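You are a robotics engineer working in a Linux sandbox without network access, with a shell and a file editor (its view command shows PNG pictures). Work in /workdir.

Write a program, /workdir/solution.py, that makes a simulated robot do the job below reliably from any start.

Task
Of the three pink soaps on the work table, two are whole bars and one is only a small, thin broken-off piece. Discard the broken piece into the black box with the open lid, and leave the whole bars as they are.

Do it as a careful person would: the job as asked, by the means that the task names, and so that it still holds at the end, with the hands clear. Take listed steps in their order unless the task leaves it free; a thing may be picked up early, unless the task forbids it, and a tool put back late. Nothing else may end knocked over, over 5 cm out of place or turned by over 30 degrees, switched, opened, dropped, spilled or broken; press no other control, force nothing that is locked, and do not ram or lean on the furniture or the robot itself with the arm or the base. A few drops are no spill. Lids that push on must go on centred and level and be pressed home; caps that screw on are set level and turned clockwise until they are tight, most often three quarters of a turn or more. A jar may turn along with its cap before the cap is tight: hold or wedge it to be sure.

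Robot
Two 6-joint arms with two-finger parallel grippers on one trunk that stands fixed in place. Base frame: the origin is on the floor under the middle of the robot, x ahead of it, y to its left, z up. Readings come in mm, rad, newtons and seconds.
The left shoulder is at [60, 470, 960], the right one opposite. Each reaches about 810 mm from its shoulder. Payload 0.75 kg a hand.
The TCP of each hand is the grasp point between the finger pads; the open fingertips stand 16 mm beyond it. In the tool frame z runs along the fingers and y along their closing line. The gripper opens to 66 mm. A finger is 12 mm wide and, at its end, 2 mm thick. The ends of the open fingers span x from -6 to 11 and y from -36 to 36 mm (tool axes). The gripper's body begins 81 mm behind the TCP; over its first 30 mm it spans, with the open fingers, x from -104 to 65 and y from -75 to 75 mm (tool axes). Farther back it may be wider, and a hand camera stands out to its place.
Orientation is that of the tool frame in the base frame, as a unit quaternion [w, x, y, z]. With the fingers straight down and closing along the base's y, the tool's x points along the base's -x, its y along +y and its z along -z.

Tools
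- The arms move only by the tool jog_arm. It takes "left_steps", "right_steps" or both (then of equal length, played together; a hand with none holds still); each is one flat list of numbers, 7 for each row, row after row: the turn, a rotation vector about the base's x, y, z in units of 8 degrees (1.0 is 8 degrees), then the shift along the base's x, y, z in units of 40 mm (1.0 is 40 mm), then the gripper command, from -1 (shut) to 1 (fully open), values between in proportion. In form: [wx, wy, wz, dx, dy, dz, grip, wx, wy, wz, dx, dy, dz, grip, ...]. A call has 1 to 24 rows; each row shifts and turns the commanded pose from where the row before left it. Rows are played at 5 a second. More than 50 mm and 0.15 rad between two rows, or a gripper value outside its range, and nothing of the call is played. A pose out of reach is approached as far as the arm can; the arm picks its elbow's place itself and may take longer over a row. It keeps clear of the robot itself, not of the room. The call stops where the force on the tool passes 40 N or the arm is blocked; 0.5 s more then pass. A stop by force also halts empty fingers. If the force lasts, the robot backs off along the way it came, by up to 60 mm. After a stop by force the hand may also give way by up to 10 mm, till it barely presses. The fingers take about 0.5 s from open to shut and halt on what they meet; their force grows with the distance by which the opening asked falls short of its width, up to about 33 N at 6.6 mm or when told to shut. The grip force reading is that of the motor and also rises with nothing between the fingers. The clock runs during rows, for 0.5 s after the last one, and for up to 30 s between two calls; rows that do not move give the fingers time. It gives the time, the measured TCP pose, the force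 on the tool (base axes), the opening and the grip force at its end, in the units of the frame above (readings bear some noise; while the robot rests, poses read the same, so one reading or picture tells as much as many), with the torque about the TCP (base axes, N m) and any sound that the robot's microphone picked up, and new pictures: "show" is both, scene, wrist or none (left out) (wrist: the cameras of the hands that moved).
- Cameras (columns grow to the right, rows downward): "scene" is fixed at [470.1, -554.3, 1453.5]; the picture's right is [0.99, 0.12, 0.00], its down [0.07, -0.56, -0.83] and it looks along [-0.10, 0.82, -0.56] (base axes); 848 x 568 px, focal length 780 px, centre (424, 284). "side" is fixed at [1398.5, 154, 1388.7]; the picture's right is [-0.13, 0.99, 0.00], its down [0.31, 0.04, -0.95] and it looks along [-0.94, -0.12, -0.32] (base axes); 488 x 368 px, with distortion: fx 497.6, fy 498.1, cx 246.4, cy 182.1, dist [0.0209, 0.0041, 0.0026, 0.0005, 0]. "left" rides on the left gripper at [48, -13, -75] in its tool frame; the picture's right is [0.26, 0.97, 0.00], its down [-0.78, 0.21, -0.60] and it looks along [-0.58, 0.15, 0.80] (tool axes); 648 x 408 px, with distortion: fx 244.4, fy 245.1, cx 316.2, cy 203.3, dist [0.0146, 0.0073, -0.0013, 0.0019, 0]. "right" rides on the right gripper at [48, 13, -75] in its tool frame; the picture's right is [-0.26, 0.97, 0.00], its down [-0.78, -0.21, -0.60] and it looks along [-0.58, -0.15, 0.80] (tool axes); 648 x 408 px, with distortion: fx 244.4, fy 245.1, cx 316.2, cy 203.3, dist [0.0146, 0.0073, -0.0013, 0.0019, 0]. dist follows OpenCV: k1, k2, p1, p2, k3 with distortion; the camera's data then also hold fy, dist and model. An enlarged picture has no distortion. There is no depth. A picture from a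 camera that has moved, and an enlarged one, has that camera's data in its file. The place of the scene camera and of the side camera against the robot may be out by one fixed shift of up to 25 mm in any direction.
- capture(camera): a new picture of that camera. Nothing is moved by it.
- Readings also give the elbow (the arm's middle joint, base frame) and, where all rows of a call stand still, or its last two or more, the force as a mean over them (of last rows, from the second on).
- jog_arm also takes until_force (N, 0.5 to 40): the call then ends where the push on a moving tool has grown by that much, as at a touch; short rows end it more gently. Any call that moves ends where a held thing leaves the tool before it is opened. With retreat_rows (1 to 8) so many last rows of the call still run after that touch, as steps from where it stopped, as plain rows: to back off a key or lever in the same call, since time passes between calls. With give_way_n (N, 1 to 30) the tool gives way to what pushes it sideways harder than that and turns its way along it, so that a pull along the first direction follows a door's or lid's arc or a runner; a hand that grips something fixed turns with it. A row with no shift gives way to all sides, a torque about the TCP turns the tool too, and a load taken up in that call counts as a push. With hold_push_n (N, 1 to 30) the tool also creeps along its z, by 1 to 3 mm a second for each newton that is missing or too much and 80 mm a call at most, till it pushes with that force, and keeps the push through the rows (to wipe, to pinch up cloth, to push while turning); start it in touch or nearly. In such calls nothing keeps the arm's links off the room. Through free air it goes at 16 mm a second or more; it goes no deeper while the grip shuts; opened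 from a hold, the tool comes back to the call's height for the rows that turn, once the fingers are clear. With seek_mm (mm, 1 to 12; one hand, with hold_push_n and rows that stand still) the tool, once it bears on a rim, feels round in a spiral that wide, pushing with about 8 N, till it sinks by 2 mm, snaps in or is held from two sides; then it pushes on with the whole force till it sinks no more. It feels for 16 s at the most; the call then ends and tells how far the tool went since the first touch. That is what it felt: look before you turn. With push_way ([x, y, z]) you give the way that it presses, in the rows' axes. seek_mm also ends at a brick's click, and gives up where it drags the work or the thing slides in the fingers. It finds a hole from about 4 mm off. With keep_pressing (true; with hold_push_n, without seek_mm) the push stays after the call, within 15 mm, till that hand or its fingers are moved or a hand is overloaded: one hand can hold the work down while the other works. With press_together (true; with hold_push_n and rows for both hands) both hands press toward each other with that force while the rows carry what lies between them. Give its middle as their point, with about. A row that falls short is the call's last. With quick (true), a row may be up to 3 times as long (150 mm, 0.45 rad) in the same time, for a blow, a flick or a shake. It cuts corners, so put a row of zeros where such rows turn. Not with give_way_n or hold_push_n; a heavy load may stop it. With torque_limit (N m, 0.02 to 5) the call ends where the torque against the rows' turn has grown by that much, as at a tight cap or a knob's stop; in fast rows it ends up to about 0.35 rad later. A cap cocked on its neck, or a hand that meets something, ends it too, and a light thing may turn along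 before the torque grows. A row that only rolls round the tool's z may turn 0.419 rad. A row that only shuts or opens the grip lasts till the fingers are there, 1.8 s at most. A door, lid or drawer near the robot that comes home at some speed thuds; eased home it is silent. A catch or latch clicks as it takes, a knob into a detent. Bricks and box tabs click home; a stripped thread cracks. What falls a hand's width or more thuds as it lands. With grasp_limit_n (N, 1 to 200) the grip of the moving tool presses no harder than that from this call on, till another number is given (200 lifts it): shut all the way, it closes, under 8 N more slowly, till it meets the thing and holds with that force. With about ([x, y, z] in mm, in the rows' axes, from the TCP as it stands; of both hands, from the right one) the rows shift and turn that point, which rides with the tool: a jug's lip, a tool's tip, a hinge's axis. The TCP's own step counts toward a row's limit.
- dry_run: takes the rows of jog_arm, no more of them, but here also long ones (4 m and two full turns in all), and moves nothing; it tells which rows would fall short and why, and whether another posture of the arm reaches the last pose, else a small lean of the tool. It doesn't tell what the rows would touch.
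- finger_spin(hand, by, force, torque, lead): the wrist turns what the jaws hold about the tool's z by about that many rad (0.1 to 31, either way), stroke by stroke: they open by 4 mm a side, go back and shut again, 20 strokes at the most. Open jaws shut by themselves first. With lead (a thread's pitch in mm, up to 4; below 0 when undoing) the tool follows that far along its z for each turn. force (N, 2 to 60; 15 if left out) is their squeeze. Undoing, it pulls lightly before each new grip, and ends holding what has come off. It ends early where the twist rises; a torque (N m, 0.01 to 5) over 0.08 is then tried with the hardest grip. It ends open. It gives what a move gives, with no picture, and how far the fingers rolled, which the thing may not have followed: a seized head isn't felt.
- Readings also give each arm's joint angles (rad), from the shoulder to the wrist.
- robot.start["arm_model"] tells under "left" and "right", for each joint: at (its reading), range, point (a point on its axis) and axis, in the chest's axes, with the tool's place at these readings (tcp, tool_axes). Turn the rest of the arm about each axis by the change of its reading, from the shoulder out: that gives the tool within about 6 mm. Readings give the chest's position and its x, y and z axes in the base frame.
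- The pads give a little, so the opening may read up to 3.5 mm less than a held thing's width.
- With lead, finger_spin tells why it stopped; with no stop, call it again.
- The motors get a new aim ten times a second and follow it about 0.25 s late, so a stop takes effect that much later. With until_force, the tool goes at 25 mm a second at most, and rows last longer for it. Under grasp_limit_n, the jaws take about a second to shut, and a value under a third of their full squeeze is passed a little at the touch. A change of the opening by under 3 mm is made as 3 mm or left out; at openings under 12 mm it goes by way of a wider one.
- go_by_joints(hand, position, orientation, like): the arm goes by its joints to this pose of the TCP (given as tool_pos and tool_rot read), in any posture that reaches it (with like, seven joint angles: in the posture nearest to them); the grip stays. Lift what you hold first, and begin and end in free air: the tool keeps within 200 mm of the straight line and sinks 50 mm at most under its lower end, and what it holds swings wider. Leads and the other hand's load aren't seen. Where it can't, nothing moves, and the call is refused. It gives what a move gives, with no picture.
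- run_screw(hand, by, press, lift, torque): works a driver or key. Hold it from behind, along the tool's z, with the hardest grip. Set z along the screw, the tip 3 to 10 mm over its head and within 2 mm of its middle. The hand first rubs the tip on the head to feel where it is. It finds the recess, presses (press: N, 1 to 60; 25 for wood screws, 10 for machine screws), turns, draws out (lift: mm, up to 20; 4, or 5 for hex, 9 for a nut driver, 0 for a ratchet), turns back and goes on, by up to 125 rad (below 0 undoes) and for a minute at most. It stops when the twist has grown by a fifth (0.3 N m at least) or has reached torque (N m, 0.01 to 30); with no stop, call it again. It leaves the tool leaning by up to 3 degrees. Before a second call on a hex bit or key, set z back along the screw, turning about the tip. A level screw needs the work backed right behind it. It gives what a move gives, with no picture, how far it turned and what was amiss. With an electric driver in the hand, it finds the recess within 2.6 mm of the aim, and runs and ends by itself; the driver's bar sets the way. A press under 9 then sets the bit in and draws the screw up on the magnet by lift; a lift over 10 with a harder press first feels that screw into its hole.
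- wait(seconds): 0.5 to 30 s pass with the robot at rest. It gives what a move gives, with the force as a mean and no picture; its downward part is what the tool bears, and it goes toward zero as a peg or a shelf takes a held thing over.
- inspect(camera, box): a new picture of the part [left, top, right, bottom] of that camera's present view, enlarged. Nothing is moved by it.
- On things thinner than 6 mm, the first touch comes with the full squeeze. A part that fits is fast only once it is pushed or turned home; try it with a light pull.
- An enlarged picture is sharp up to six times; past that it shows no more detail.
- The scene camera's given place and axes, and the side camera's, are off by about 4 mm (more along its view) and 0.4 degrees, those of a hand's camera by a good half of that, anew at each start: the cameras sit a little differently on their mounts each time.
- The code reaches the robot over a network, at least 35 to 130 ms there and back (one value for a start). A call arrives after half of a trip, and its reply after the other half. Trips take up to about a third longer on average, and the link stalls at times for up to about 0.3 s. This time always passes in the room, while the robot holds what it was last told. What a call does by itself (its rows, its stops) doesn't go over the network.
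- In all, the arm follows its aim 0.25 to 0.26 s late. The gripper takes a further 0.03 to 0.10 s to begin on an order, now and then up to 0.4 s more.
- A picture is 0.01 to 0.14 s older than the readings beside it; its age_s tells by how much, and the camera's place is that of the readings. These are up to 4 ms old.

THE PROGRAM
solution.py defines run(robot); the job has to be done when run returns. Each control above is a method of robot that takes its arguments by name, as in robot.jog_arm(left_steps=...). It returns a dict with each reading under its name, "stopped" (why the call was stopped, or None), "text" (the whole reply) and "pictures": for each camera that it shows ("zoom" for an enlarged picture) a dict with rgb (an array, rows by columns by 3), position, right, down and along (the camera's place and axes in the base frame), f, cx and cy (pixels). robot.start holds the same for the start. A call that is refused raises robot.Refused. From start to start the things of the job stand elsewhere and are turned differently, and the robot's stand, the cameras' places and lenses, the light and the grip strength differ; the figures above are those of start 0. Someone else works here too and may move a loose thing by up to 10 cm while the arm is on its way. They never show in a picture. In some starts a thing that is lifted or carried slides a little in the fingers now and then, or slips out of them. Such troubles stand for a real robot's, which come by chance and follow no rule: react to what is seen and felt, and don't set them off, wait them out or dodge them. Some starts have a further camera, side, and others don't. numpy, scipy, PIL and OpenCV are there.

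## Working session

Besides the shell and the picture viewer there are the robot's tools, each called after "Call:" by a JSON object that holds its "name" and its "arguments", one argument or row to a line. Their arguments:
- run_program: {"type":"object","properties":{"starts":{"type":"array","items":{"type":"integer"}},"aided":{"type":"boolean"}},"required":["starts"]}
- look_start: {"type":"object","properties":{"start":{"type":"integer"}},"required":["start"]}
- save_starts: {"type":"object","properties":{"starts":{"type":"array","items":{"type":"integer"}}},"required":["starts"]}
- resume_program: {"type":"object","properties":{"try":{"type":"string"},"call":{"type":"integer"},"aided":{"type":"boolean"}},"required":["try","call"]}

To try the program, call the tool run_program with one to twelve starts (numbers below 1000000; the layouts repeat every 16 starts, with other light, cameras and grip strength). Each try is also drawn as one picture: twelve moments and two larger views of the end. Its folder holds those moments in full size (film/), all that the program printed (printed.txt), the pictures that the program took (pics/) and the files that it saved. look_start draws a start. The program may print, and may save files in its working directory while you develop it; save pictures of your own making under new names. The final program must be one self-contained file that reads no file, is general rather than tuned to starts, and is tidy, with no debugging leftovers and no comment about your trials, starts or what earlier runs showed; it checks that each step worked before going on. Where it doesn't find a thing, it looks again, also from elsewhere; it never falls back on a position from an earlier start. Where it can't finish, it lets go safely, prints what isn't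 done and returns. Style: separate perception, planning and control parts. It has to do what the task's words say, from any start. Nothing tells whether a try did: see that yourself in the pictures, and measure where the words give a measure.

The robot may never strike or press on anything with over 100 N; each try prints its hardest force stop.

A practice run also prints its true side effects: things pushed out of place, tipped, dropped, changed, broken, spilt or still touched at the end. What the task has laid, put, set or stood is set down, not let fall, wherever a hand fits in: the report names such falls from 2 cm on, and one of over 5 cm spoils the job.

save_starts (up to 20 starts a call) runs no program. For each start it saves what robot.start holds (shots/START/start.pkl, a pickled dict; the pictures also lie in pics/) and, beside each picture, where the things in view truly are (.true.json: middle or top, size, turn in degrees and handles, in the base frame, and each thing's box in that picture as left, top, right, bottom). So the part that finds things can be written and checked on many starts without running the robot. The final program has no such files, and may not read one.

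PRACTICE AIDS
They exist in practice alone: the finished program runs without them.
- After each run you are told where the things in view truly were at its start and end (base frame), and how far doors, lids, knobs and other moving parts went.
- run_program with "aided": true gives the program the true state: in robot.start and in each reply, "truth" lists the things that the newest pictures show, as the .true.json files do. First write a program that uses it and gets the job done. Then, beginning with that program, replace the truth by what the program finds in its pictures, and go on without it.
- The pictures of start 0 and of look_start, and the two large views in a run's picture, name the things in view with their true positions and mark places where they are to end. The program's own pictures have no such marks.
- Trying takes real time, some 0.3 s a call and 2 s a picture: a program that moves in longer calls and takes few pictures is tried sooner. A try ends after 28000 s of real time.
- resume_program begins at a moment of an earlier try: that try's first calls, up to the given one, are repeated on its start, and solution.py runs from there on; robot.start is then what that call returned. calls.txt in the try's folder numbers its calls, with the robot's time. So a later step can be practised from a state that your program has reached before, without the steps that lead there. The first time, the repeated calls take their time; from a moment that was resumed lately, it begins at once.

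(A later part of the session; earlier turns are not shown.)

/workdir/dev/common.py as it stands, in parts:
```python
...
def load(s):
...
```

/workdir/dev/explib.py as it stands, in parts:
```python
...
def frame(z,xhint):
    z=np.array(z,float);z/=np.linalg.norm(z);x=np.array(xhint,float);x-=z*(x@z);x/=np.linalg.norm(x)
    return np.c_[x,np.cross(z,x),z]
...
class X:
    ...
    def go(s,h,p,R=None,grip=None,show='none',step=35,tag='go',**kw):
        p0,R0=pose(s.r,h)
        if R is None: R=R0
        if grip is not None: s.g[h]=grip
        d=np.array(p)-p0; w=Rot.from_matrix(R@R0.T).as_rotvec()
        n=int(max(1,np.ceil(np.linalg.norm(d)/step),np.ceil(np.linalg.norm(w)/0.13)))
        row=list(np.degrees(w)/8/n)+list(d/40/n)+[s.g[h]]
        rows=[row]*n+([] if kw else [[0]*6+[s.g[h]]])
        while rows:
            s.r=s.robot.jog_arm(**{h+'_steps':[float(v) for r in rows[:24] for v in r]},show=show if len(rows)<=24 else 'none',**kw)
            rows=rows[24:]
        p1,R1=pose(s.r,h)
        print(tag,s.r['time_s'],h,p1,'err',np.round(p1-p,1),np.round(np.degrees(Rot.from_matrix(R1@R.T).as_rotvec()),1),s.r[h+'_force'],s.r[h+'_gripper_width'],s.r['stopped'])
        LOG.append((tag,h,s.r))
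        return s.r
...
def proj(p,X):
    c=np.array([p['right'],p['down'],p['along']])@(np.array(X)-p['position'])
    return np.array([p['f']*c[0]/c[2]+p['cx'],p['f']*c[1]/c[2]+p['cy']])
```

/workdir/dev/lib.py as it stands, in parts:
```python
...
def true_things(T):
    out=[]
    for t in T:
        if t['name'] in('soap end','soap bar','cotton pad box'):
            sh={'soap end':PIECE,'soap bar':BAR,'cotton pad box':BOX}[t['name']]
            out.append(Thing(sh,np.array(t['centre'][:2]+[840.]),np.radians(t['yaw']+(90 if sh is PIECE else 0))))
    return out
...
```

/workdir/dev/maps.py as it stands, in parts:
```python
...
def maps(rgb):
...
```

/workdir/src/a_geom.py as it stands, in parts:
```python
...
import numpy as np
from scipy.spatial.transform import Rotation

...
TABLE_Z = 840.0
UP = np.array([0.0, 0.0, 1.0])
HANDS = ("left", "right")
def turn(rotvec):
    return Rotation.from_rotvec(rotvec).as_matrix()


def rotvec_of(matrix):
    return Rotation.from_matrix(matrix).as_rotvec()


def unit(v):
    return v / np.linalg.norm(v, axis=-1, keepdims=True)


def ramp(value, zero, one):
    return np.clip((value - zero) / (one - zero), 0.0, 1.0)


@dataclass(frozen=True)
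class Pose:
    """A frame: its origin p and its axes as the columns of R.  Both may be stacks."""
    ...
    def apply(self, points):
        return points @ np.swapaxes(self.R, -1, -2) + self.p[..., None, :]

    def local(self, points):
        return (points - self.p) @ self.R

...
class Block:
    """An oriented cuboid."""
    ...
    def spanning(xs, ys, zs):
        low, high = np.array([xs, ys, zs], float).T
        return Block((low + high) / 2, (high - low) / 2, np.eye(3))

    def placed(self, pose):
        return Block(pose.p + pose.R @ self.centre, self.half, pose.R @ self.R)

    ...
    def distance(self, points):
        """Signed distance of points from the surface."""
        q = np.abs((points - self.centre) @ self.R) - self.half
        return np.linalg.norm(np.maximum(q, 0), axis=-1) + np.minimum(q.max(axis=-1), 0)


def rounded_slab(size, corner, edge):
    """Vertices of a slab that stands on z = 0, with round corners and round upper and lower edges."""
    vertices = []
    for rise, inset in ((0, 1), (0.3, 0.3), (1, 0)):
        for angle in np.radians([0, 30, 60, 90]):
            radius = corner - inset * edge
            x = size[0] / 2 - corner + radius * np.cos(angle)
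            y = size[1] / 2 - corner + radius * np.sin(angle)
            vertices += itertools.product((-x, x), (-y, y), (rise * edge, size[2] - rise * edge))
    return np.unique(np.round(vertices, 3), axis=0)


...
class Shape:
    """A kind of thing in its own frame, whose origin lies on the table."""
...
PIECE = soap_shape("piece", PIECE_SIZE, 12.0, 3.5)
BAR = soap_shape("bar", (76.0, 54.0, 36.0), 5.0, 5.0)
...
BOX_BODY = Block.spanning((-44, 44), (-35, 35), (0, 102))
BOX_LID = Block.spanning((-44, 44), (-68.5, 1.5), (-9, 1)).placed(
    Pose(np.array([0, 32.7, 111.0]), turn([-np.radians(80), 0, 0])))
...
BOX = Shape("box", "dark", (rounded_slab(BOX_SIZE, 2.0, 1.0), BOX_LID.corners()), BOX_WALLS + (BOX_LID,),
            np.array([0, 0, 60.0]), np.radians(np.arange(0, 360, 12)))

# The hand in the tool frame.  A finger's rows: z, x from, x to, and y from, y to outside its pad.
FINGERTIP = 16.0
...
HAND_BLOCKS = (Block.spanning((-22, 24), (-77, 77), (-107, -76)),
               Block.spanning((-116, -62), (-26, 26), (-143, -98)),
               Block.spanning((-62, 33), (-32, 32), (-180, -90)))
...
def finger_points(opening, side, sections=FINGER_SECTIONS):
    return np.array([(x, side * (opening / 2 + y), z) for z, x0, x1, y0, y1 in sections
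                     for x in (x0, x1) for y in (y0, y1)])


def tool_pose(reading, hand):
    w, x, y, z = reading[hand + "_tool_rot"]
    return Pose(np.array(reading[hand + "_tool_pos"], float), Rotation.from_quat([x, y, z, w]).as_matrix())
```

View /workdir/dev/v.png

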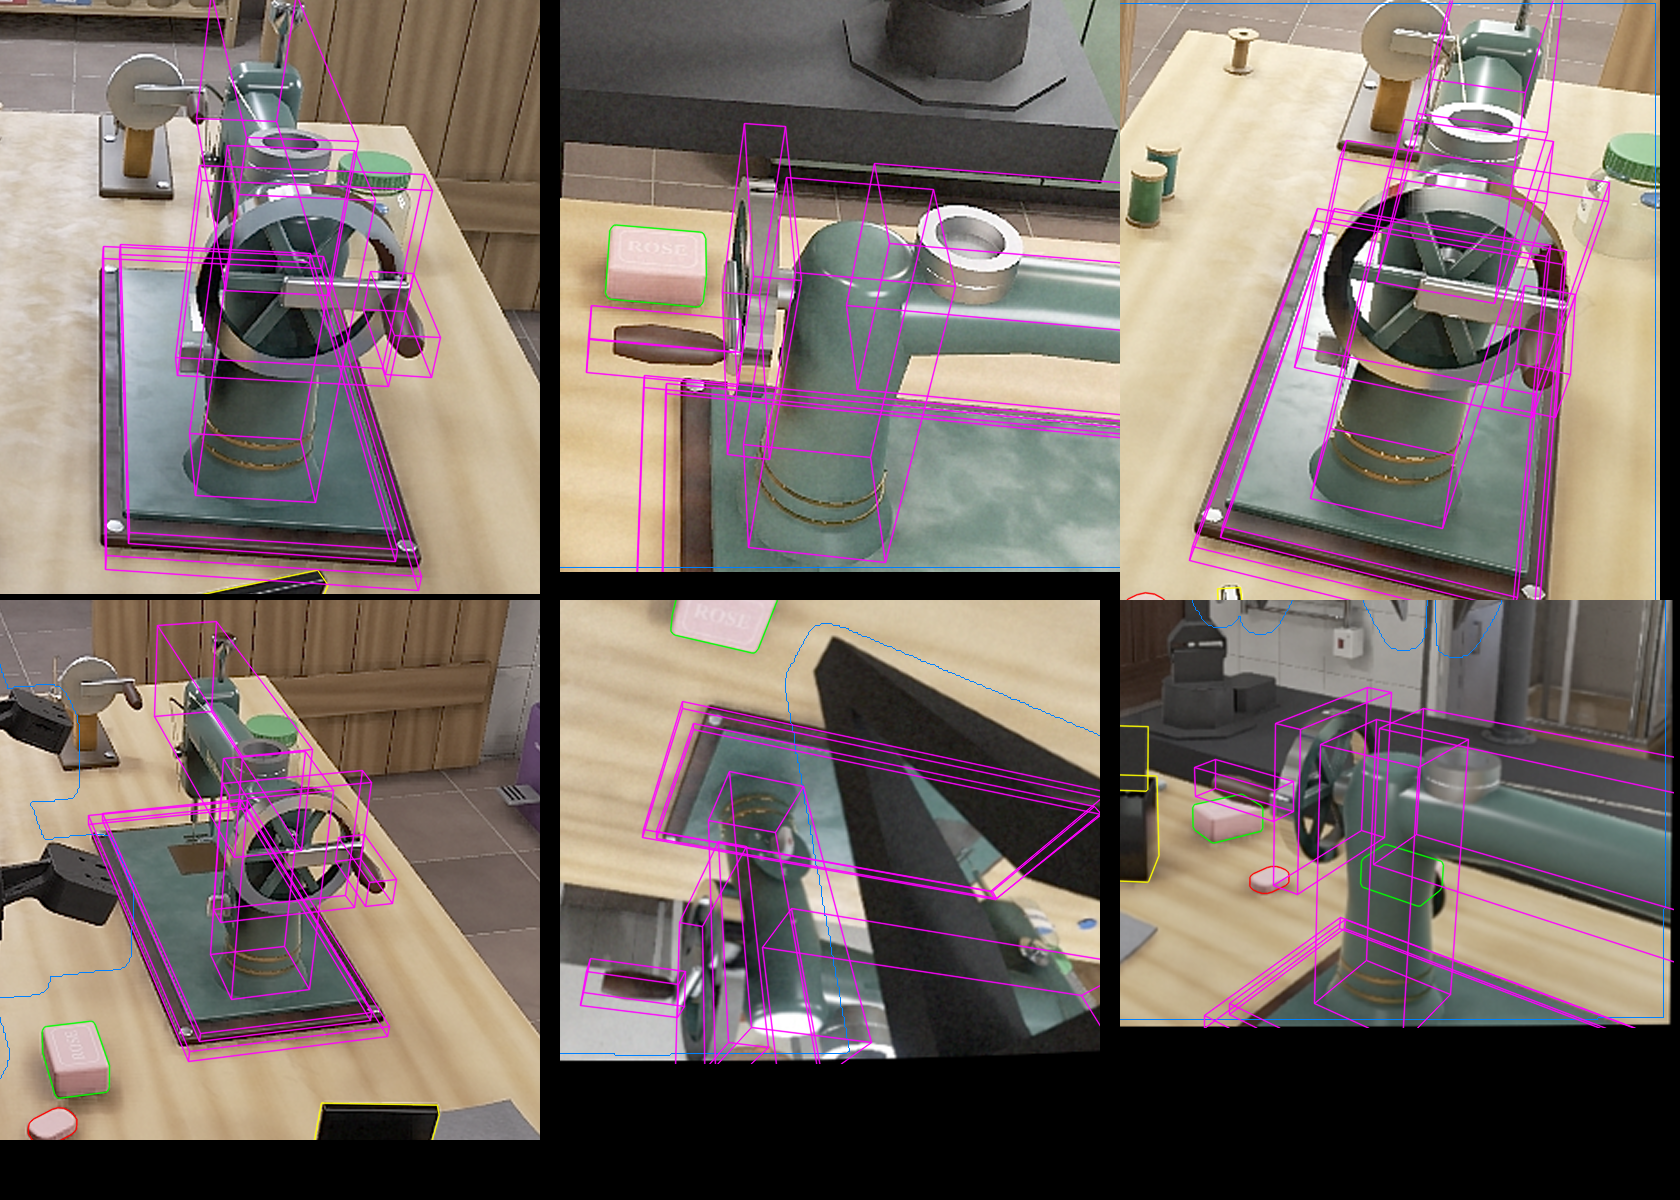

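```bash
cd /workdir; python - <<'EOF'
s=open('src/a_geom.py').read()
s=s.replace('''# The hand in the tool frame.''','''# The sewing machine, from the point under its wheel: only ever an obstacle.
MACHINE = Shape("machine", "green",
                (Block.spanning((-95, 95), (-12, 380), (12, 22)).corners(),
                 rounded_slab((72, 72, 230), 35.0, 10.0) + (0, 55, 5),
                 Block.spanning((-25, 25), (55, 360), (175, 225)).corners()),
                (Block.spanning((-110, 110), (-35, 400), (0, 24)), Block.spanning((-58, 45), (12, 100), (0, 240)),
                 Block.spanning((-66, 66), (-18, 12), (134, 266)), Block.spanning((40, 70), (-85, 0), (185, 215)),
                 Block.spanning((-45, 45), (55, 400), (0, 290))),
                np.array([-70, 15, 22.0]), np.radians([-5, 0, 5]))

# The hand in the tool frame.''')
s+='''
class Kinematics:
    """One arm.  Its joints: waist, upper arm and forearm from the vertical, forearm roll, wrist bend, spin."""

    def __init__(self, start, hand):
        model = start["arm_model"][hand]
        points = np.array(model["point"]) @ np.array(start["chest axes"]) + start["chest position"]
        self.shoulder = points[1]
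        self.upper, self.fore = (np.linalg.norm(points[b] - points[a]) for a, b in ((1, 3), (3, 5)))
        self.tool = np.linalg.norm(np.array(model["tcp"]) - model["point"][5])
        crank = np.arccos(unit(points[3] - points[1])[2]) - abs(model["at"][1])
        ranges = np.array(model["range"])
        self.low = np.array([ranges[0, 0], ranges[1, 0] + crank, 0, ranges[4, 0], 0.15, ranges[6, 0]])
        self.high = np.array([ranges[0, 1], ranges[1, 1] + crank, np.pi, ranges[4, 1], ranges[5, 1], ranges[6, 1]])

    def wrist(self, pose):
        return pose.p - self.tool * pose.R[..., 2]

    def stretch(self, pose):
        """How far the wrist is from the shoulder, as a share of the straight arm."""
        return np.linalg.norm(self.wrist(pose) - self.shoulder, axis=-1) / (self.upper + self.fore)

    def joints(self, pose):
        x, y, z = np.moveaxis(self.wrist(pose) - self.shoulder, -1, 0)
        span, slope = np.sqrt(x * x + y * y + z * z), np.arctan2(np.hypot(x, y), z)

        def corner(near, far):
            return np.arccos(np.clip((span ** 2 + near ** 2 - far ** 2) / (2 * span * near), -1, 1))

        waist, fore = np.arctan2(y, x), slope + corner(self.fore, self.upper)
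        W = np.swapaxes(self._turns("ZY", waist, fore), -1, -2) @ pose.R
        return np.stack([waist, slope - corner(self.upper, self.fore), fore,
                         np.arctan2(W[..., 1, 2], W[..., 0, 2]), np.arccos(np.clip(W[..., 2, 2], -1, 1)),
                         np.arctan2(W[..., 2, 1], -W[..., 2, 0])], axis=-1)

    @staticmethod
    def _turns(axes, *angles):
        return Rotation.from_euler(axes, np.stack(angles, axis=-1)).as_matrix()

    def elbow(self, q):
        return self.shoulder + self.upper * self._turns("ZY", q[..., 0], q[..., 1])[..., 2]

    def pose(self, q):
        forearm = self._turns("ZY", q[..., 0], q[..., 2])
        R = forearm @ self._turns("ZYZ", q[..., 3], q[..., 4], q[..., 5])
        return Pose(self.elbow(q) + self.fore * forearm[..., 2] + self.tool * R[..., 2], R)

    def slack(self, q):
        """The angle left to the nearest end of a joint's travel."""
        return np.minimum(q - self.low, self.high - q).min(axis=-1)

    def jacobian(self, pose):
        """Shift (rows 0 to 2) and turn (rows 3 to 5) of the tool for a turn of each joint."""
        q, wrist = self.joints(pose), self.wrist(pose)
        elbow, across = self.elbow(q), np.array([-np.sin(q[0]), np.cos(q[0]), 0])
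        forearm, fingers = unit(wrist - elbow), pose.R[:, 2]
        axes = np.array([UP, across, across, forearm, unit(np.cross(forearm, fingers)), fingers])
        pivots = np.array([self.shoulder, self.shoulder, elbow, wrist, wrist, wrist])
        return np.vstack([np.cross(axes, pose.p - pivots).T, axes.T])

'''
s=s.replace('''        crank = np.arccos(unit(points[3] - points[1])[2]) - abs(model["at"][1])
''','''        upper_arm, outward = points[3] - points[1], unit((points[5] - points[1])[:2])
        crank = np.arctan2(upper_arm[:2] @ outward, upper_arm[2]) - model["at"][1]
''')
s=s.replace('''    def true_pose(self, read):''','''    def true_pose(self, read):''')
open('src/a_geom.py','w').write(s)
EOF
cat > src/b_perc.py <<'EOF'

# ======================================================================================
# Perception
# ======================================================================================

SEARCH_X, SEARCH_Y = (290, 830), (-400, 480)
SHAPES = {"bar 1": BAR, "bar 2": BAR, "box": BOX, "piece": PIECE, "machine": MACHINE}


@dataclass(eq=False)
class Thing:
    shape: Shape
    p: np.ndarray
    yaw: float

    @property
    def pose(self):
        c, s = np.cos(self.yaw), np.sin(self.yaw)
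        return Pose(self.p, np.array([[c, -s, 0], [s, c, 0], [0, 0, 1]]))

    @property
    def core(self):
        return self.p + self.pose.R @ self.shape.core

    def blocks(self):
        return [block.placed(self.pose) for block in self.shape.blocks]


@dataclass(frozen=True)
class Offset:
    """How far a camera or a hand truly is from its reading: a shift, and a turn about its origin."""
    shift: np.ndarray
    rotvec: np.ndarray

    def true_pose(self, read):
        return Pose(read.p + self.shift, turn(self.rotvec) @ read.R)

    def read_pose(self, true):
        return Pose(true.p - self.shift, turn(-self.rotvec) @ true.R)

    def plus(self, change):
        return Offset(self.shift + change[:3], self.rotvec + change[3:])


NO_OFFSET = Offset(np.zeros(3), np.zeros(3))


def colour_maps(rgb):
    """How much each pixel looks like soap, black plastic, green enamel or the wooden top (0 to 1).

    Colours are taken against the table's wood, which cancels the camera's cast and brightness.
    The edge maps are not saturated, so that an edge lies where they fall fastest.
    """
    image = cv2.GaussianBlur(rgb.astype(np.float32), (0, 0), 0.7) + 2
    red, blue = np.log(image[..., 0] / image[..., 1]), np.log(image[..., 2] / image[..., 1])
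    level = image.max(axis=2)
    wooden = (blue < -0.14) & (blue > -0.6) & (red > 0.04) & (red < 0.33) & (level > 105)
    wood_red, wood_blue, wood_level = ([np.median(c[wooden]) for c in (red, blue, level)]
                                       if wooden.sum() > 500 else (0.17, -0.3, 185.0))
    level = level / wood_level
    magenta = (red + blue - wood_red - wood_blue) / -wood_blue
    green = ramp(red, -0.02, -0.1) * ramp(level, 0.1, 0.17) * ramp(level, 0.9, 0.75)
    red, blue = red / wood_red, blue / wood_blue
    return {"pink": ramp(magenta, 0.3, 0.7) * ramp(red, 0.3, 0.65) * ramp(level, 0.35, 0.55),
            "pink edge": np.clip(magenta, -0.5, 1.6) * ramp(level, 0.2, 0.35),
            "dark": ramp(level, 0.55, 0.25),
            "dark edge": 1.8 * (1 - np.minimum(level, 1.15)),
            "green": green,
            "green edge": green,
            "wood": ramp(magenta, 0.7, 0.4) * ramp(blue, 0.2, 0.45) * ramp(red, 0.15, 0.4) * ramp(level, 0.4, 0.6)}


def inside_polygon(corners, pixels):
    """Which pixels lie in a convex polygon, given in the order of cv2.convexHull."""
    steps = np.roll(corners, -1, axis=0) - corners
    relative = pixels[:, None] - corners
    return (steps[:, 0] * relative[..., 1] - steps[:, 1] * relative[..., 0] > 0).all(axis=1)


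class View:
    """One picture, free of distortion, with the place of its camera and the parts that the robot hides."""

    def __init__(self, camera, picture, reading, hidden=()):
        """hidden: further convex bodies that block the sight, as points in the base frame."""
        self.camera = camera
        self.focal = np.array([picture["f"], picture.get("fy", picture["f"])])
        self.middle = np.array([picture["cx"], picture["cy"]])
        self.read = Pose(np.array(picture["position"], float), Rotation.from_matrix(
            np.array([picture["right"], picture["down"], picture["along"]]).T).as_matrix())
        self.mount = tool_pose(reading, camera) if camera in HANDS else self.read
        self.place(NO_OFFSET)
        self.rgb = np.ascontiguousarray(picture["rgb"])
        covered = np.ones(self.rgb.shape[:2], np.float32)
        if picture.get("dist") is not None:
            K = np.array([[self.focal[0], 0, self.middle[0]], [0, self.focal[1], self.middle[1]], [0, 0, 1]])
            self.rgb, covered = (cv2.undistort(a, K, np.array(picture["dist"], float)) for a in (self.rgb, covered))
        self.maps = colour_maps(self.rgb)
        self.open = cv2.erode((covered > 0.99).astype(np.uint8), np.ones((5, 5), np.uint8), borderValue=0)
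        for hand in HANDS:
            parts = [finger_points(reading[hand + "_gripper_width"], side) for side in (-1, 1)]
            if hand != camera:
                parts += [block.corners() for block in HAND_BLOCKS]
            for part in parts:
                self._hide(tool_pose(reading, hand).apply(part))
        for part in hidden:
            self._hide(part)

    def _hide(self, points):
        pixels, depth = self.project(points)
        if (depth > 4).sum() >= 3:
            hull = cv2.convexHull(np.clip(pixels[depth > 4], -8000, 8000).astype(np.int32))
            cv2.fillConvexPoly(self.open, hull, 0)
            cv2.polylines(self.open, [hull], True, 0, 14)

    def place(self, offset):
        """Put the camera where this offset of its mount takes it."""
        self.offset, R = offset, turn(offset.rotvec)
        self.frame = Pose(self.mount.p + offset.shift + R @ (self.read.p - self.mount.p), R @ self.read.R)

    def project(self, points):
        """Pixels and depths of points."""
        seen = self.frame.local(points)
        depth = np.maximum(seen[..., 2], 1.0)
        return seen[..., :2] / depth[..., None] * self.focal + self.middle, depth

    def pixels_for(self, width, point):
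        return max(1.5, width * self.focal[0] / self.project(point)[1])

    @staticmethod
    def at(image, pixels):
        """The image's values at the nearest pixels, 0 beyond its border."""
        col, row = np.moveaxis(np.rint(np.clip(pixels, -1, 9999)).astype(int), -1, 0)
        inside = (col >= 0) & (row >= 0) & (col < image.shape[1]) & (row < image.shape[0])
        return image[row * inside, col * inside] * inside

    def hulls(self, thing):
        """For each convex part of a thing: the points that make its outline, and their pixels."""
        found = []
        for vertices in thing.shape.hulls:
            points = thing.pose.apply(vertices)
            pixels, depth = self.project(points)
            if depth.min() > 10:
                order = cv2.convexHull(pixels.astype(np.float32), returnPoints=False)[:, 0]
                found.append((points[order], pixels[order]))
        return found

    def outline(self, thing, count, others=()):
        """Points spread along a thing's outline, their outward normals, and which no other thing hides."""
        hulls = self.hulls(thing)
        result = [np.zeros((0, 5))]
        for index, (points, pixels) in enumerate(hulls):
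            steps = np.roll(pixels, -1, axis=0) - pixels
            ends = np.r_[0, np.cumsum(np.linalg.norm(steps, axis=1))]
            along = (np.arange(count) + 0.5) / count * ends[-1]
            edge = np.searchsorted(ends, along) - 1
            share = ((along - ends[edge]) / np.diff(ends)[edge])[:, None]
            samples = points[edge] * (1 - share) + np.roll(points, -1, axis=0)[edge] * share
            normals = unit(steps[edge])[:, ::-1] * (1, -1)
            outer = np.ones(count, bool)
            for _, cover in hulls[:index] + hulls[index + 1:]:
                outer &= ~inside_polygon(cover, self.project(samples)[0] + 2 * normals)
            result.append(np.c_[samples, normals][outer])
        result = np.vstack(result)
        points, normals = result[:, :3], result[:, 3:]
        pixels, depth = self.project(points)
        clear = np.ones(len(points), bool)
        for other in others:
            for corners, cover in self.hulls(other) if other is not thing else ():
                behind = (depth > self.project(corners)[1].mean()) | (other.shape.colour == thing.shape.colour)
                clear &= ~(behind & inside_polygon(cover, pixels + 2 * normals))
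        return points, normals, clear

    def evidence(self, colour, pixels, normals, gap):
        """Per outline pixel: up to 1 for an edge of that colour, 0 if hidden, down to -1 for bare table."""
        inner, outer = pixels - gap * normals, pixels + gap * normals
        inside, outside = self.at(self.maps[colour], inner), self.at(self.maps[colour], outer)
        if colour == "pink":
            outside = np.maximum(outside, 0.6 * (1 - self.at(self.maps["wood"], outer)))
            against = np.maximum(1 - inside - self.at(self.maps["dark"], inner), 0)
        else:
            against = self.at(self.maps["wood"], inner)
        return (inside * (1 - outside) - against) * self.at(self.open, inner) * self.at(self.open, outer)

    def judge(self, thing, others=()):
        """The shares of a thing's outline that speak for and against its being there."""
        points, normals, clear = self.outline(thing, 48, others)
        if not len(points):
            return 0.0, 0.0
        evidence = clear * self.evidence(thing.shape.colour, self.project(points)[0], normals,
                                         max(2.0, self.pixels_for(2.5, thing.core)))
        return float(np.maximum(evidence, 0).mean()), float(np.maximum(-evidence, 0).mean())


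def mirroring(view, box, pixels):
    """Which pixels show a face of the glossy box at so flat an angle that it mirrors the table."""
    rays = unit(np.c_[(pixels - view.middle) / view.focal, np.ones(len(pixels))]) @ view.frame.R.T
    flat = np.zeros(len(pixels), bool)
    for part in (BOX_BODY, BOX_LID):
        near, far, face, slant = part.placed(box.pose).crossing(view.frame.p, rays)
        mouth = (face == 2) & (part is BOX_BODY)
        flat |= (near < far) & ~mouth & (slant < 0.27)
    return flat


def find_edges(view, thing, others, reach):
    """Where the picture shows edges within reach (mm) of a thing's outline: points, normals, pixels."""
    points, normals, clear = view.outline(thing, 64, others)
    points, normals = points[clear], normals[clear]
    if not len(points):
        return points, normals, normals
    colour, pixels = thing.shape.colour, view.project(points)[0]
    reach = int(np.ceil(np.clip(view.pixels_for(reach, thing.core), 2.5, 40)))
    steps = np.arange(-reach - 2, reach + 2.1, 0.5)
    lines = pixels[:, None] + steps[:, None] * normals[:, None]
    profile = cv2.remap(view.maps[colour + " edge"].astype(np.float32),
                        np.clip(lines, -9, 9999).astype(np.float32), None, cv2.INTER_LINEAR)
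    visible = view.at(view.open, lines) > 0
    before, after = profile[:, :-8], profile[:, 8:]
    drop = (before - after) * (visible[:, :-8] & visible[:, 8:]) * ramp(before, 0.45, 0.9)
    best = np.argmax(drop * (1 - 0.3 * (steps[4:-4] / reach) ** 2), axis=1)
    rows, window = np.arange(len(best)), best[:, None] + np.arange(8)
    fall = np.maximum(-np.diff(profile, axis=1)[rows[:, None], window], 0) ** 2 + 1e-12
    edges = pixels + (((steps[window] + 0.25) * fall).sum(axis=1) / fall.sum(axis=1))[:, None] * normals
    good = (drop[rows, best] > 0.35) & (view.at(view.open, edges + 4 * normals) > 0)
    good &= view.at(view.open, pixels) > 0
    if colour == "pink":
        good &= view.at(view.maps["dark"], edges + 3 * normals) < 0.7
    elif thing.shape is BOX:
        good &= ~mirroring(view, thing, pixels - 1.5 * normals)
    return points[good], normals[good], edges[good]


def fit_outlines(views, things, prior, others, reaches=(6, 4, 4, 3, 2, 2), moved=None):
    """Shift the cameras and the things until the outlines lie on the edges in the pictures.

    The unknowns are six per view (shift, turn) and four per thing (shift, yaw); prior is their
    covariance, and moved is how far they already are from its mean.  Returns both anew.
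    """
    information = np.linalg.inv(prior)
    moved = np.zeros(len(prior)) if moved is None else moved
    first_thing = 6 * len(views)
    for reach in reaches:
        normal, rhs = information.copy(), -information @ moved
        for (i, view), (j, thing) in itertools.product(enumerate(views), enumerate(things)):
            points, normals, edges = find_edges(view, thing, others, reach)
            if len(points) < 8:
                continue
            pixels, depth = view.project(points)
            miss = ((edges - pixels) * normals).sum(axis=1)
            weights = 0.15 / (1 + (miss / max(0.8, 0.35 * view.pixels_for(reach, thing.core))) ** 2)
            slope = normals * view.focal / depth[:, None]
            slope = np.c_[slope, -(slope * (pixels - view.middle) / view.focal).sum(axis=1)] @ view.frame.R.T
            J = np.c_[-slope, -np.cross(points - view.mount.p - view.offset.shift, slope),
                      slope, np.cross(points - thing.p, slope)[:, 2]]
            columns = np.r_[6 * i + np.arange(6), first_thing + 4 * j + np.arange(4)]
            normal[np.ix_(columns, columns)] += J.T @ (J * weights[:, None])
            rhs[columns] += J.T @ (weights * miss)
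        step = np.linalg.solve(normal, rhs)
        moved = moved + step
        for view, change in zip(views, step[:first_thing].reshape(-1, 6)):
            view.place(view.offset.plus(change))
        for thing, change in zip(things, step[first_thing:].reshape(-1, 4)):
            thing.p, thing.yaw = thing.p + change[:3], thing.yaw + change[3]
    return np.linalg.inv(normal), moved


def fit_thing(views, thing, others=(), spread=(15, 15, 0.5, 0.4)):
    """Fit one thing with the cameras held still."""
    fit_outlines(views, [thing], np.diag(np.r_[np.full(6 * len(views), 1e-5), spread] ** 2), others,
                 (8, 6, 6, 4, 4, 3, 2))
    return thing


def align(view, things, prior, rng):
    """Find the camera's offset, drawn from its prior, that brings the known things onto the picture."""
    outlines = [(thing, *view.outline(thing, 24, things)) for thing in things]
    start, best = view.offset, np.zeros(6)
    root = np.linalg.cholesky(prior)
    for scale, width in ((1.2, 6.0), (0.4, 4.0), (0.15, 3.0)):
        draws = best + np.r_[np.zeros((1, 6)), scale * rng.standard_normal((1500, 6))]
        changes = draws @ root.T
        R = turn(start.rotvec + changes[:, 3:])
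        places = view.mount.p + start.shift + changes[:, :3] + R @ (view.read.p - view.mount.p)
        scores = -0.01 * (draws ** 2).sum(axis=1)
        for thing, points, normals, clear in outlines:
            if clear.any():
                seen = (points[clear] - places[:, None]) @ (R @ view.read.R)
                pixels = seen[..., :2] / np.maximum(seen[..., 2:], 1) * view.focal + view.middle
                evidence = view.evidence(thing.shape.colour, pixels, normals[clear],
                                         view.pixels_for(width, thing.core))
                scores += np.maximum(evidence, 0.3 * evidence).sum(axis=1) / len(points)
        best = draws[np.argmax(scores)]
    view.place(start.plus(root @ best))
    fit_outlines([view], things, block_diag(prior, 1e-8 * np.eye(4 * len(things))), things,
                 (10, 8, 6, 4, 3), np.r_[root @ best, np.zeros(4 * len(things))])


def search(view, shape, count=3):
    """The places and turns on the table at which a shape fits this picture best."""
    step = 5 if shape.colour == "pink" else 8
    grid = np.array(np.meshgrid(np.arange(*SEARCH_X, step), np.arange(*SEARCH_Y, step), TABLE_Z)).reshape(3, -1).T
    pixels = view.project(grid + shape.core)[0]
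    grid = grid[view.at(view.maps[shape.colour], pixels) * view.at(view.open, pixels) > 0.5]
    around = np.linspace(0, 2 * np.pi, 16, endpoint=False)
    ring = (60 if shape is PIECE else 90) * np.c_[np.cos(around), np.sin(around), 0 * around]
    grid = grid[view.at(view.maps["wood"], view.project((grid + shape.core * (1, 1, 0))[:, None] + ring)[0])
                .mean(axis=1) > 0.1]
    cells = np.unique(grid[:, :2] // 60, axis=0, return_inverse=True)[1].ravel()
    found = []
    for cell in np.unique(cells):
        places = grid[cells == cell]
        for yaw in shape.yaws:
            model = Thing(shape, places.mean(axis=0), yaw)
            points, normals, _ = view.outline(model, 24)
            if len(points):
                pixels = view.project(points + (places - model.p)[:, None])[0]
                scores = view.evidence(shape.colour, pixels, normals, view.pixels_for(0.7 * step, model.core)).mean(1)
                found.append((scores.max(), Thing(shape, places[scores.argmax()], yaw)))
    best = []
    for score, thing in sorted(found, key=lambda pair: -pair[0]):
        if score > 0.1 and len(best) < count and not any(alike(thing, other) for other in best):
            best.append(thing)
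    return best


def alike(a, b, distance=25.0):
    turned = abs((a.yaw - b.yaw + np.pi) % (2 * np.pi) - np.pi)
    return np.linalg.norm(a.p - b.p) < distance and (a.shape is not BOX or turned < 0.6)


def overlap(a, b):
    """Whether two things would stand in each other."""
    solids = [BOX_BODY.placed(b.pose)] if b.shape is BOX else b.blocks()
    return min(block.distance(a.p + 7 * UP) for block in solids) < (8 if a.shape is PIECE else 20)


class World:
    """Where the things stand and how far each camera and hand is from its reading, as one Kalman filter.

    A hand's error is made of errors in its six joints plus a free shift and turn.
    """

    def __init__(self, start):
        self.arms = {hand: Kinematics(start, hand) for hand in HANDS}
        self.things = {}
        self.views = {}
        self.rng = np.random.default_rng(0)
        self._first = {hand: self.arms[hand].jacobian(tool_pose(start, hand))[:3] for hand in HANDS}
        self._last = {hand: tool_pose(start, hand) for hand in HANDS}
        fixed = [14.0] * 3 + [0.006] * 3
        hand = [8.0] * 3 + [0.015] * 3 + list(np.radians([1.5, 1.2, 1.5, 4.0, 2.5, 2.5]))
        spreads = {"scene": fixed, "side": fixed, "left": hand, "right": hand,
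                   **{name: [1.0] * 4 for name in SHAPES}}
        ends = np.cumsum([len(spread) for spread in spreads.values()])
        self._slots = {name: np.arange(end - len(spread), end) for (name, spread), end in zip(spreads.items(), ends)}
        self._state = np.zeros(ends[-1])
        self._covariance = np.diag(np.concatenate(list(spreads.values())) ** 2)

    def _mapping(self, name, read=None):
        """The matrix that gives a camera's offset, or a thing's place, from the filter's state."""
        part = np.eye(len(self._slots[name]))
        if name in HANDS:
            J = self.arms[name].jacobian(read)
            part = np.c_[np.eye(6), np.r_[J[:3] - self._first[name], J[3:]]]
        rows = np.zeros((len(part), len(self._state)))
        rows[:, self._slots[name]] = part
        return rows

    def offset(self, camera, read):
        return NO_OFFSET.plus(self._mapping(camera, read) @ self._state)

    def true_pose(self, hand, read):
        return self.offset(hand, read).true_pose(read)

    def read_pose(self, hand, true):
        """What the hand reads when it truly is at this pose."""
        read = self.offset(hand, true).read_pose(true)
        return self.offset(hand, read).read_pose(true)

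    def doubt(self, hand, read, name):
        """The standard deviation, in its worst direction, of a thing's place against the hand's."""
        rows = self._mapping(hand, read)[:3] - self._mapping(name)[:3]
        return float(np.sqrt(np.linalg.eigvalsh(rows @ self._covariance @ rows.T)[-1]))

    def _loosen(self, name, spread):
        slots = self._slots[name][:len(spread)]
        self._covariance[slots, slots] += np.square(spread)

    def _enter(self, name, thing):
        self.things[name] = thing
        self._covariance[self._slots[name]] = self._covariance[:, self._slots[name]] = 0
        self._loosen(name, [40, 40, 2.0 if name == "piece" else 0.5, 0.5])

    def _revise(self, name, views, thorough):
        """Look for a thing that is unknown or not where it was.  Returns whether it got a new place."""
        current, shape = self.things.get(name), SHAPES[name]
        others = [thing for key, thing in self.things.items() if key != name]

        def support(thing):
            verdicts = np.array([view.judge(thing, others) for view in views])
            return (verdicts[:, 0] - verdicts[:, 1]).sum()

        if current is not None and not thorough and (
                shape is MACHINE or max(view.judge(current, others)[1] for view in views) < 0.17):
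            return False
        rivals = [fit_thing(views, rival, others) for view in views for rival in search(view, shape)
                  if not any(overlap(rival, other) for other in others if other.shape is not PIECE)]
        best = max(rivals, key=support, default=None)
        standing = support(current) if current is not None else 0.0
        if best is not None and support(best) > max(0.15 if shape is MACHINE else 0.3, standing + 0.15):
            if current is not None and alike(best, current, 4.0):
                return False
            self._enter(name, best)
            return True
        if standing < -0.25:
            del self.things[name]
        return False

    def observe(self, views, names=tuple(SHAPES), thorough=False):
        """Take in pictures of one moment.  names: the things that stand on the table."""
        self.things = {name: thing for name, thing in self.things.items() if name in names}
        for name, thing in self.things.items():
            self._loosen(name, [1.5, 1.5, 0.2, 0.03] if name == "piece" else [0.5, 0.5, 0.05, 0.005])
        for view in views:
            self.views[view.camera] = view
            if view.camera in HANDS:
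                last, self._last[view.camera] = self._last[view.camera], view.mount
                way = np.linalg.norm(view.mount.p - last.p) + 150 * np.linalg.norm(rotvec_of(view.mount.R @ last.R.T))
                self._loosen(view.camera, np.repeat([1.0, 0.003], 3) * np.sqrt(0.1 + way / 60))
        mappings = [self._mapping(view.camera, view.mount) for view in views]
        expected = [NO_OFFSET.plus(rows @ self._state) for rows in mappings]
        for view, rows, offset in zip(views, mappings, expected):
            view.place(offset)
            marks = [replace(thing) for thing in self.things.values() if thing.shape is not MACHINE]
            if marks:
                align(view, marks, self._against(rows), self.rng)
        for name in names:
            self._revise(name, views, thorough)
        marks = [name for name in self.things if name != "machine"]
        rows = np.vstack(mappings + [self._mapping(name) for name in marks])
        prior = rows @ self._covariance @ rows.T
        moved = np.concatenate([np.r_[view.offset.shift - offset.shift, view.offset.rotvec - offset.rotvec]
                                for view, offset in zip(views, expected)] + [np.zeros(4 * len(marks))])
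        posterior, moved = fit_outlines(views, [self.things[name] for name in marks], prior,
                                        list(self.things.values()), moved=moved)
        gain = np.linalg.solve(prior, rows @ self._covariance).T
        change = gain @ moved
        self._state += change
        self._covariance -= gain @ (prior - posterior) @ gain.T
        self._covariance = (self._covariance + self._covariance.T) / 2
        if "machine" in self.things and marks:
            shift = np.mean([change[self._slots[name][:2]] for name in marks], axis=0)
            self.things["machine"].p = self.things["machine"].p + np.r_[shift, 0]

    def _against(self, rows):
        """The covariance of a camera's offset against the things as a whole."""
        marks = [self._mapping(name)[:3] for name in self.things if name != "machine"]
        rows = rows - np.r_[np.mean(marks, axis=0), np.zeros((3, len(self._state)))]
        return rows @ self._covariance @ rows.T + np.diag(np.repeat([0.5, 0.001], 3) ** 2)

    def sight(self, camera, name):
        """How clearly that camera's newest picture shows a thing where it is taken to be (up to 1)."""
        if name not in self.things:
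            return 0.0
        support, against = self.views[camera].judge(self.things[name], list(self.things.values()))
        return support - against

EOF
python - <<'EOF'
s=open('/workdir/src/a_geom.py').read()
s=s.replace('''from scipy.spatial.transform''','''from scipy.linalg import block_diag
from scipy.spatial.transform''')
s=s.replace('''def rounded_slab(''','''    def crossing(self, origin, rays):
        """Where rays enter and leave, the axis of the face that they enter, and the cosine against it."""
        origin, rays = (origin - self.centre) @ self.R, rays @ self.R + 1e-12
        near, far = ((sign * np.sign(rays) * self.half - origin) / rays for sign in (-1, 1))
        face = near.argmax(axis=-1)
        return near.max(axis=-1), far.min(axis=-1), face, np.abs(np.take_along_axis(rays, face[..., None], -1))[..., 0]


def rounded_slab(''').replace('''0)


    def crossing''','''0)

    def crossing''')
open('/workdir/src/a_geom.py','w').write(s)
EOF
cat >> dev/lib.py <<'EOF'
def errors(w,T,skip=()):
    tr=true_things(T); out={}
    cr=[t for t in T if 'crank' in t['name']]
    if cr: tr.append(Thing(MACHINE,np.array(cr[0]['pivot'][:2]+[840.]),0.))
    for n,t in w.things.items():
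        c=[x for x in tr if x.shape is t.shape]
        if not c: continue
        x=min(c,key=lambda x:np.linalg.norm(x.p-t.p))
        per=360 if t.shape in(BOX,MACHINE) else 180
        out[n]=np.r_[t.p-x.p,(np.degrees(t.yaw-x.yaw)+per/2)%per-per/2]
    m=np.median([e[:2] for n,e in out.items() if n!='machine'],0) if out else np.zeros(2)
    return ' '.join(['common %s'%m]+['%s%s'%(n[0]+n[-1],np.round(out[n]-np.r_[m,0,0]).astype(int)) if n in out else n+':NONE' for n in SHAPES if n not in skip])
EOF
sed -i 's/^@dataclass(frozen=True)\nclass Shape/XX/' src/a_geom.py; python - <<'EOF'
s=open('/workdir/src/a_geom.py').read()
s=s.replace('@dataclass(frozen=True)\nclass Shape','@dataclass(frozen=True, eq=False)\nclass Shape')
open('/workdir/src/a_geom.py','w').write(s)
EOF
cat > dev/t4.py <<'EOF'
exec(open('/workdir/dev/lib.py').read())
import time
ims=[]
for s in map(int,sys.argv[1:]):
    d,T=load(s); t0=time.time()
    w=World(d)
    V=[View(c,d['pictures'][c],d) for c in ('scene','side','left','right') if c in d['pictures']]
    w.observe(V[:1]); e1=errors(w,T)
    w.observe(V,thorough=True)
    print(s,'%.1fs'%(time.time()-t0),e1,'\n       ',errors(w,T),[np.degrees(v.offset.rotvec) for v in V[-2:]])
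EOF
python dev/t4.py $(seq 0 15)
```

```text
0 6.5s common [5.7 0.9] b1[0 0 0 1] b2[-1 -1  0  0] bx[1 3 0 1] pe[0 0 0 3] me[2 9 0 0] 
        common [6.8 0.6] b1[0 0 0 0] b2[ 0 -1  0  0] bx[0 1 0 0] pe[0 0 0 0] me[-2  3  0  0] [array([-2.4, -0.4, -1.2]), array([ 2.7,  0.2, -2.3])]
1 6.0s common [2.6 9.1] b1[0 0 0 0] b2[0 1 0 1] bx[ 1 -1  0  0] pe[0 0 0 0] machine:NONE 
        common [-1.6 -2.6] b1[0 0 0 0] b2[0 1 0 0] bx[ 0 -1  0  0] pe[0 0 0 0] me[ 3  4  0 -1] [array([ 1.8,  2. , -0.8]), array([-5. , -5.8, -1. ])]
2 5.9s common [-1.4  4.1] b1[0 2 0 1] b2[ 0 -1  0  0] bx[ 1  0  0 -1] pe[ 0  0  0 -1] machine:NONE 
        common [1.2 1.7] b1[-1  1  0  1] b2[ 0 -1  0  0] bx[0 0 0 0] pe[ 0  0  0 -1] me[-1  6  0 -1] [array([-0.4,  1.1, -2.2]), array([2.7, 0.4, 1.4])]
3 5.8s common [5.5 7.6] b1[1 1 0 1] b2[-1 -1  0  0] bx[0 0 0 0] pe[0 0 0 2] machine:NONE 
        common [ 1.2 -1.9] b1[0 0 0 1] b2[-1 -1  0 -1] bx[ 0  0  0 -1] pe[0 0 0 1] me[2 2 0 0] [array([0.1, 0.8, 1.6]), array([0., 0., 0.])]
4 6.1s common [-3.8 -2. ] b1[-1  2  0  1] b2[ 0 -1  0  0] bx[ 1 -1  0 -1] pe[0 1 0 1] me[ 6 14  0 -1] 
        common [-0.1 -4.8] b1[0 1 0 1] b2[ 0 -1  0  0] bx[ 0 -1  0 -1] pe[0 1 0 0] me[ 0  6  0 -1] [array([-2.4,  0.9,  0.5]), array([-1.7,  0.1,  2.7])]
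5 5.4s common [-7.7 -5.9] b1[0 0 0 0] b2[0 0 0 0] bx[-1  1  0 -1] pe[0 0 0 2] machine:NONE 
        common [-3.5 -3. ] b1[0 0 0 0] b2[0 0 0 0] bx[-1  1  0  0] pe[0 0 1 1] machine:NONE [array([-4.2,  3.7,  1.9]), array([-5.9, -5.2,  2.7])]
6 5.9s common [-7.4 -3.3] b1[0 0 0 0] b2[0 0 0 0] bx[ 0 -1  0 -1] pe[ 0  0  0 -1] machine:NONE 
        common [-0.9 -0.8] b1[0 0 0 0] b2[0 0 0 0] bx[ 0  0  0 -1] pe[0 1 0 0] machine:NONE [array([-1.6, -0.3, -1.1]), array([-2.8, -3.1, -4.6])]
7 5.6s common [15.3  5.4] b1[1 0 0 0] b2[-1  0  0 -1] bx[-1  0  0  1] pe[ 1  1  0 -1] me[ 2  7  0 -3] 
        common [ 6.4 -4.3] b1[ 1 -1  0  0] b2[0 0 0 0] bx[-1  0  0  1] pe[ 0  0  1 -1] me[ 2  6  0 -3] [array([-2.6, -1.4,  1. ]), array([ 1.5, -0.6, -0.8])]
8 5.9s common [ 8.2 -6.4] b1[0 1 0 0] b2[1 0 0 0] bx[-269 -119    0  -48] pe[0 0 0 0] machine:NONE 
        common [2.6 4.5] b1[0 0 0 0] b2[0 0 0 0] bx[0 0 0 0] pe[0 0 0 0] machine:NONE [array([-1.9, -2.7, -2.8]), array([-1.5, -0.4, -0.2])]
9 5.3s common [-6.6  0.9] b1[0 0 0 0] bar 2:NONE bx[0 0 0 0] pe[-1 -1  0  0] machine:NONE 
        common [-1.6 -1.8] b1[0 0 0 0] b2[-1 -1  0  0] bx[0 1 0 0] pe[0 0 1 0] me[-6  5  0 -3] [array([-1.3, -0.3, -2.6]), array([ 2.4, -2.9, -0.8])]
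10 5.4s common [6.9 3.8] b1[0 0 0 0] b2[ 0 -2  0  1] bx[107 328   0  59] pe[0 0 0 1] machine:NONE 
        common [ 0.9 -0.2] b1[0 0 0 0] b2[ 0 -2  0  1] bx[0 1 0 0] pe[0 0 0 0] me[2 3 0 1] [array([2.7, 0.3, 1.5]), array([-2.4, -1.8,  2.7])]
11 6.3s common [ 6.1 -9. ] b1[ 0 -1  0  1] b2[0 0 0 0] bx[  79  341    0 -124] pe[0 0 0 0] machine:NONE 
        common [ 1.6 -5. ] b1[ 0 -2  0  0] b2[0 0 0 0] bx[1 1 0 0] pe[0 0 0 0] me[-1  2  0  0] [array([-3.7,  2.5, -0.4]), array([-0.9, -1.8,  0.5])]
12 7.5s common [ 4.7 -1.1] b1[0 0 0 1] b2[0 0 0 0] bx[ 0 -1  0  0] pe[0 0 0 1] me[61  6  0  0] 
        common [ 4.5 -3. ] b1[0 1 0 1] b2[ 0 -1  0  0] bx[ 1  0  0 -1] pe[0 0 0 1] me[3 3 0 0] [array([ 1.1,  0.3, -0.8]), array([4. , 0.2, 1.4])]
13 5.4s common [ 6.3 -6. ] b1[-1  2  0 -1] b2[ 1 -1  0  0] bx[ 0 -1  0  0] pe[ 0  1  0 -1] machine:NONE 
        common [-3.7 -6.8] b1[ 0  1  0 -1] b2[ 2 -1  0  0] bx[ 0 -1  0  0] pe[0 1 0 0] me[1 0 0 0] [array([ 0. , -0.3, -2.7]), array([-0.1, -2.9,  2.1])]
14 4.5s common [-9.   1.6] b1[0 1 0 0] b2[ 0 -1  0  0] bx[0 0 0 0] pe[ 0  0  0 -2] machine:NONE 
        common [-0.8 -2.6] b1[0 1 0 0] b2[ 0 -1  0  0] bx[0 0 0 0] pe[ 0  0  0 -1] me[0 1 0 0] [array([-1.5,  1.9,  1. ]), array([-1.8, -3.1, -4. ])]
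15 6.1s common [10.4 -6.1] b1[2 0 0 0] bar 2:NONE bx[0 0 0 0] pe[0 0 0 0] me[-3  5  0 -3] 
        common [ 4.6 -0.2] b1[ 0 -1  0  0] b2[1 0 0 0] bx[ 0  0  0 -1] pe[0 0 1 0] me[-3  5  0 -3] [array([-1.7, -2.5, -1.4]), array([2.3, 1.5, 0.8])]
```

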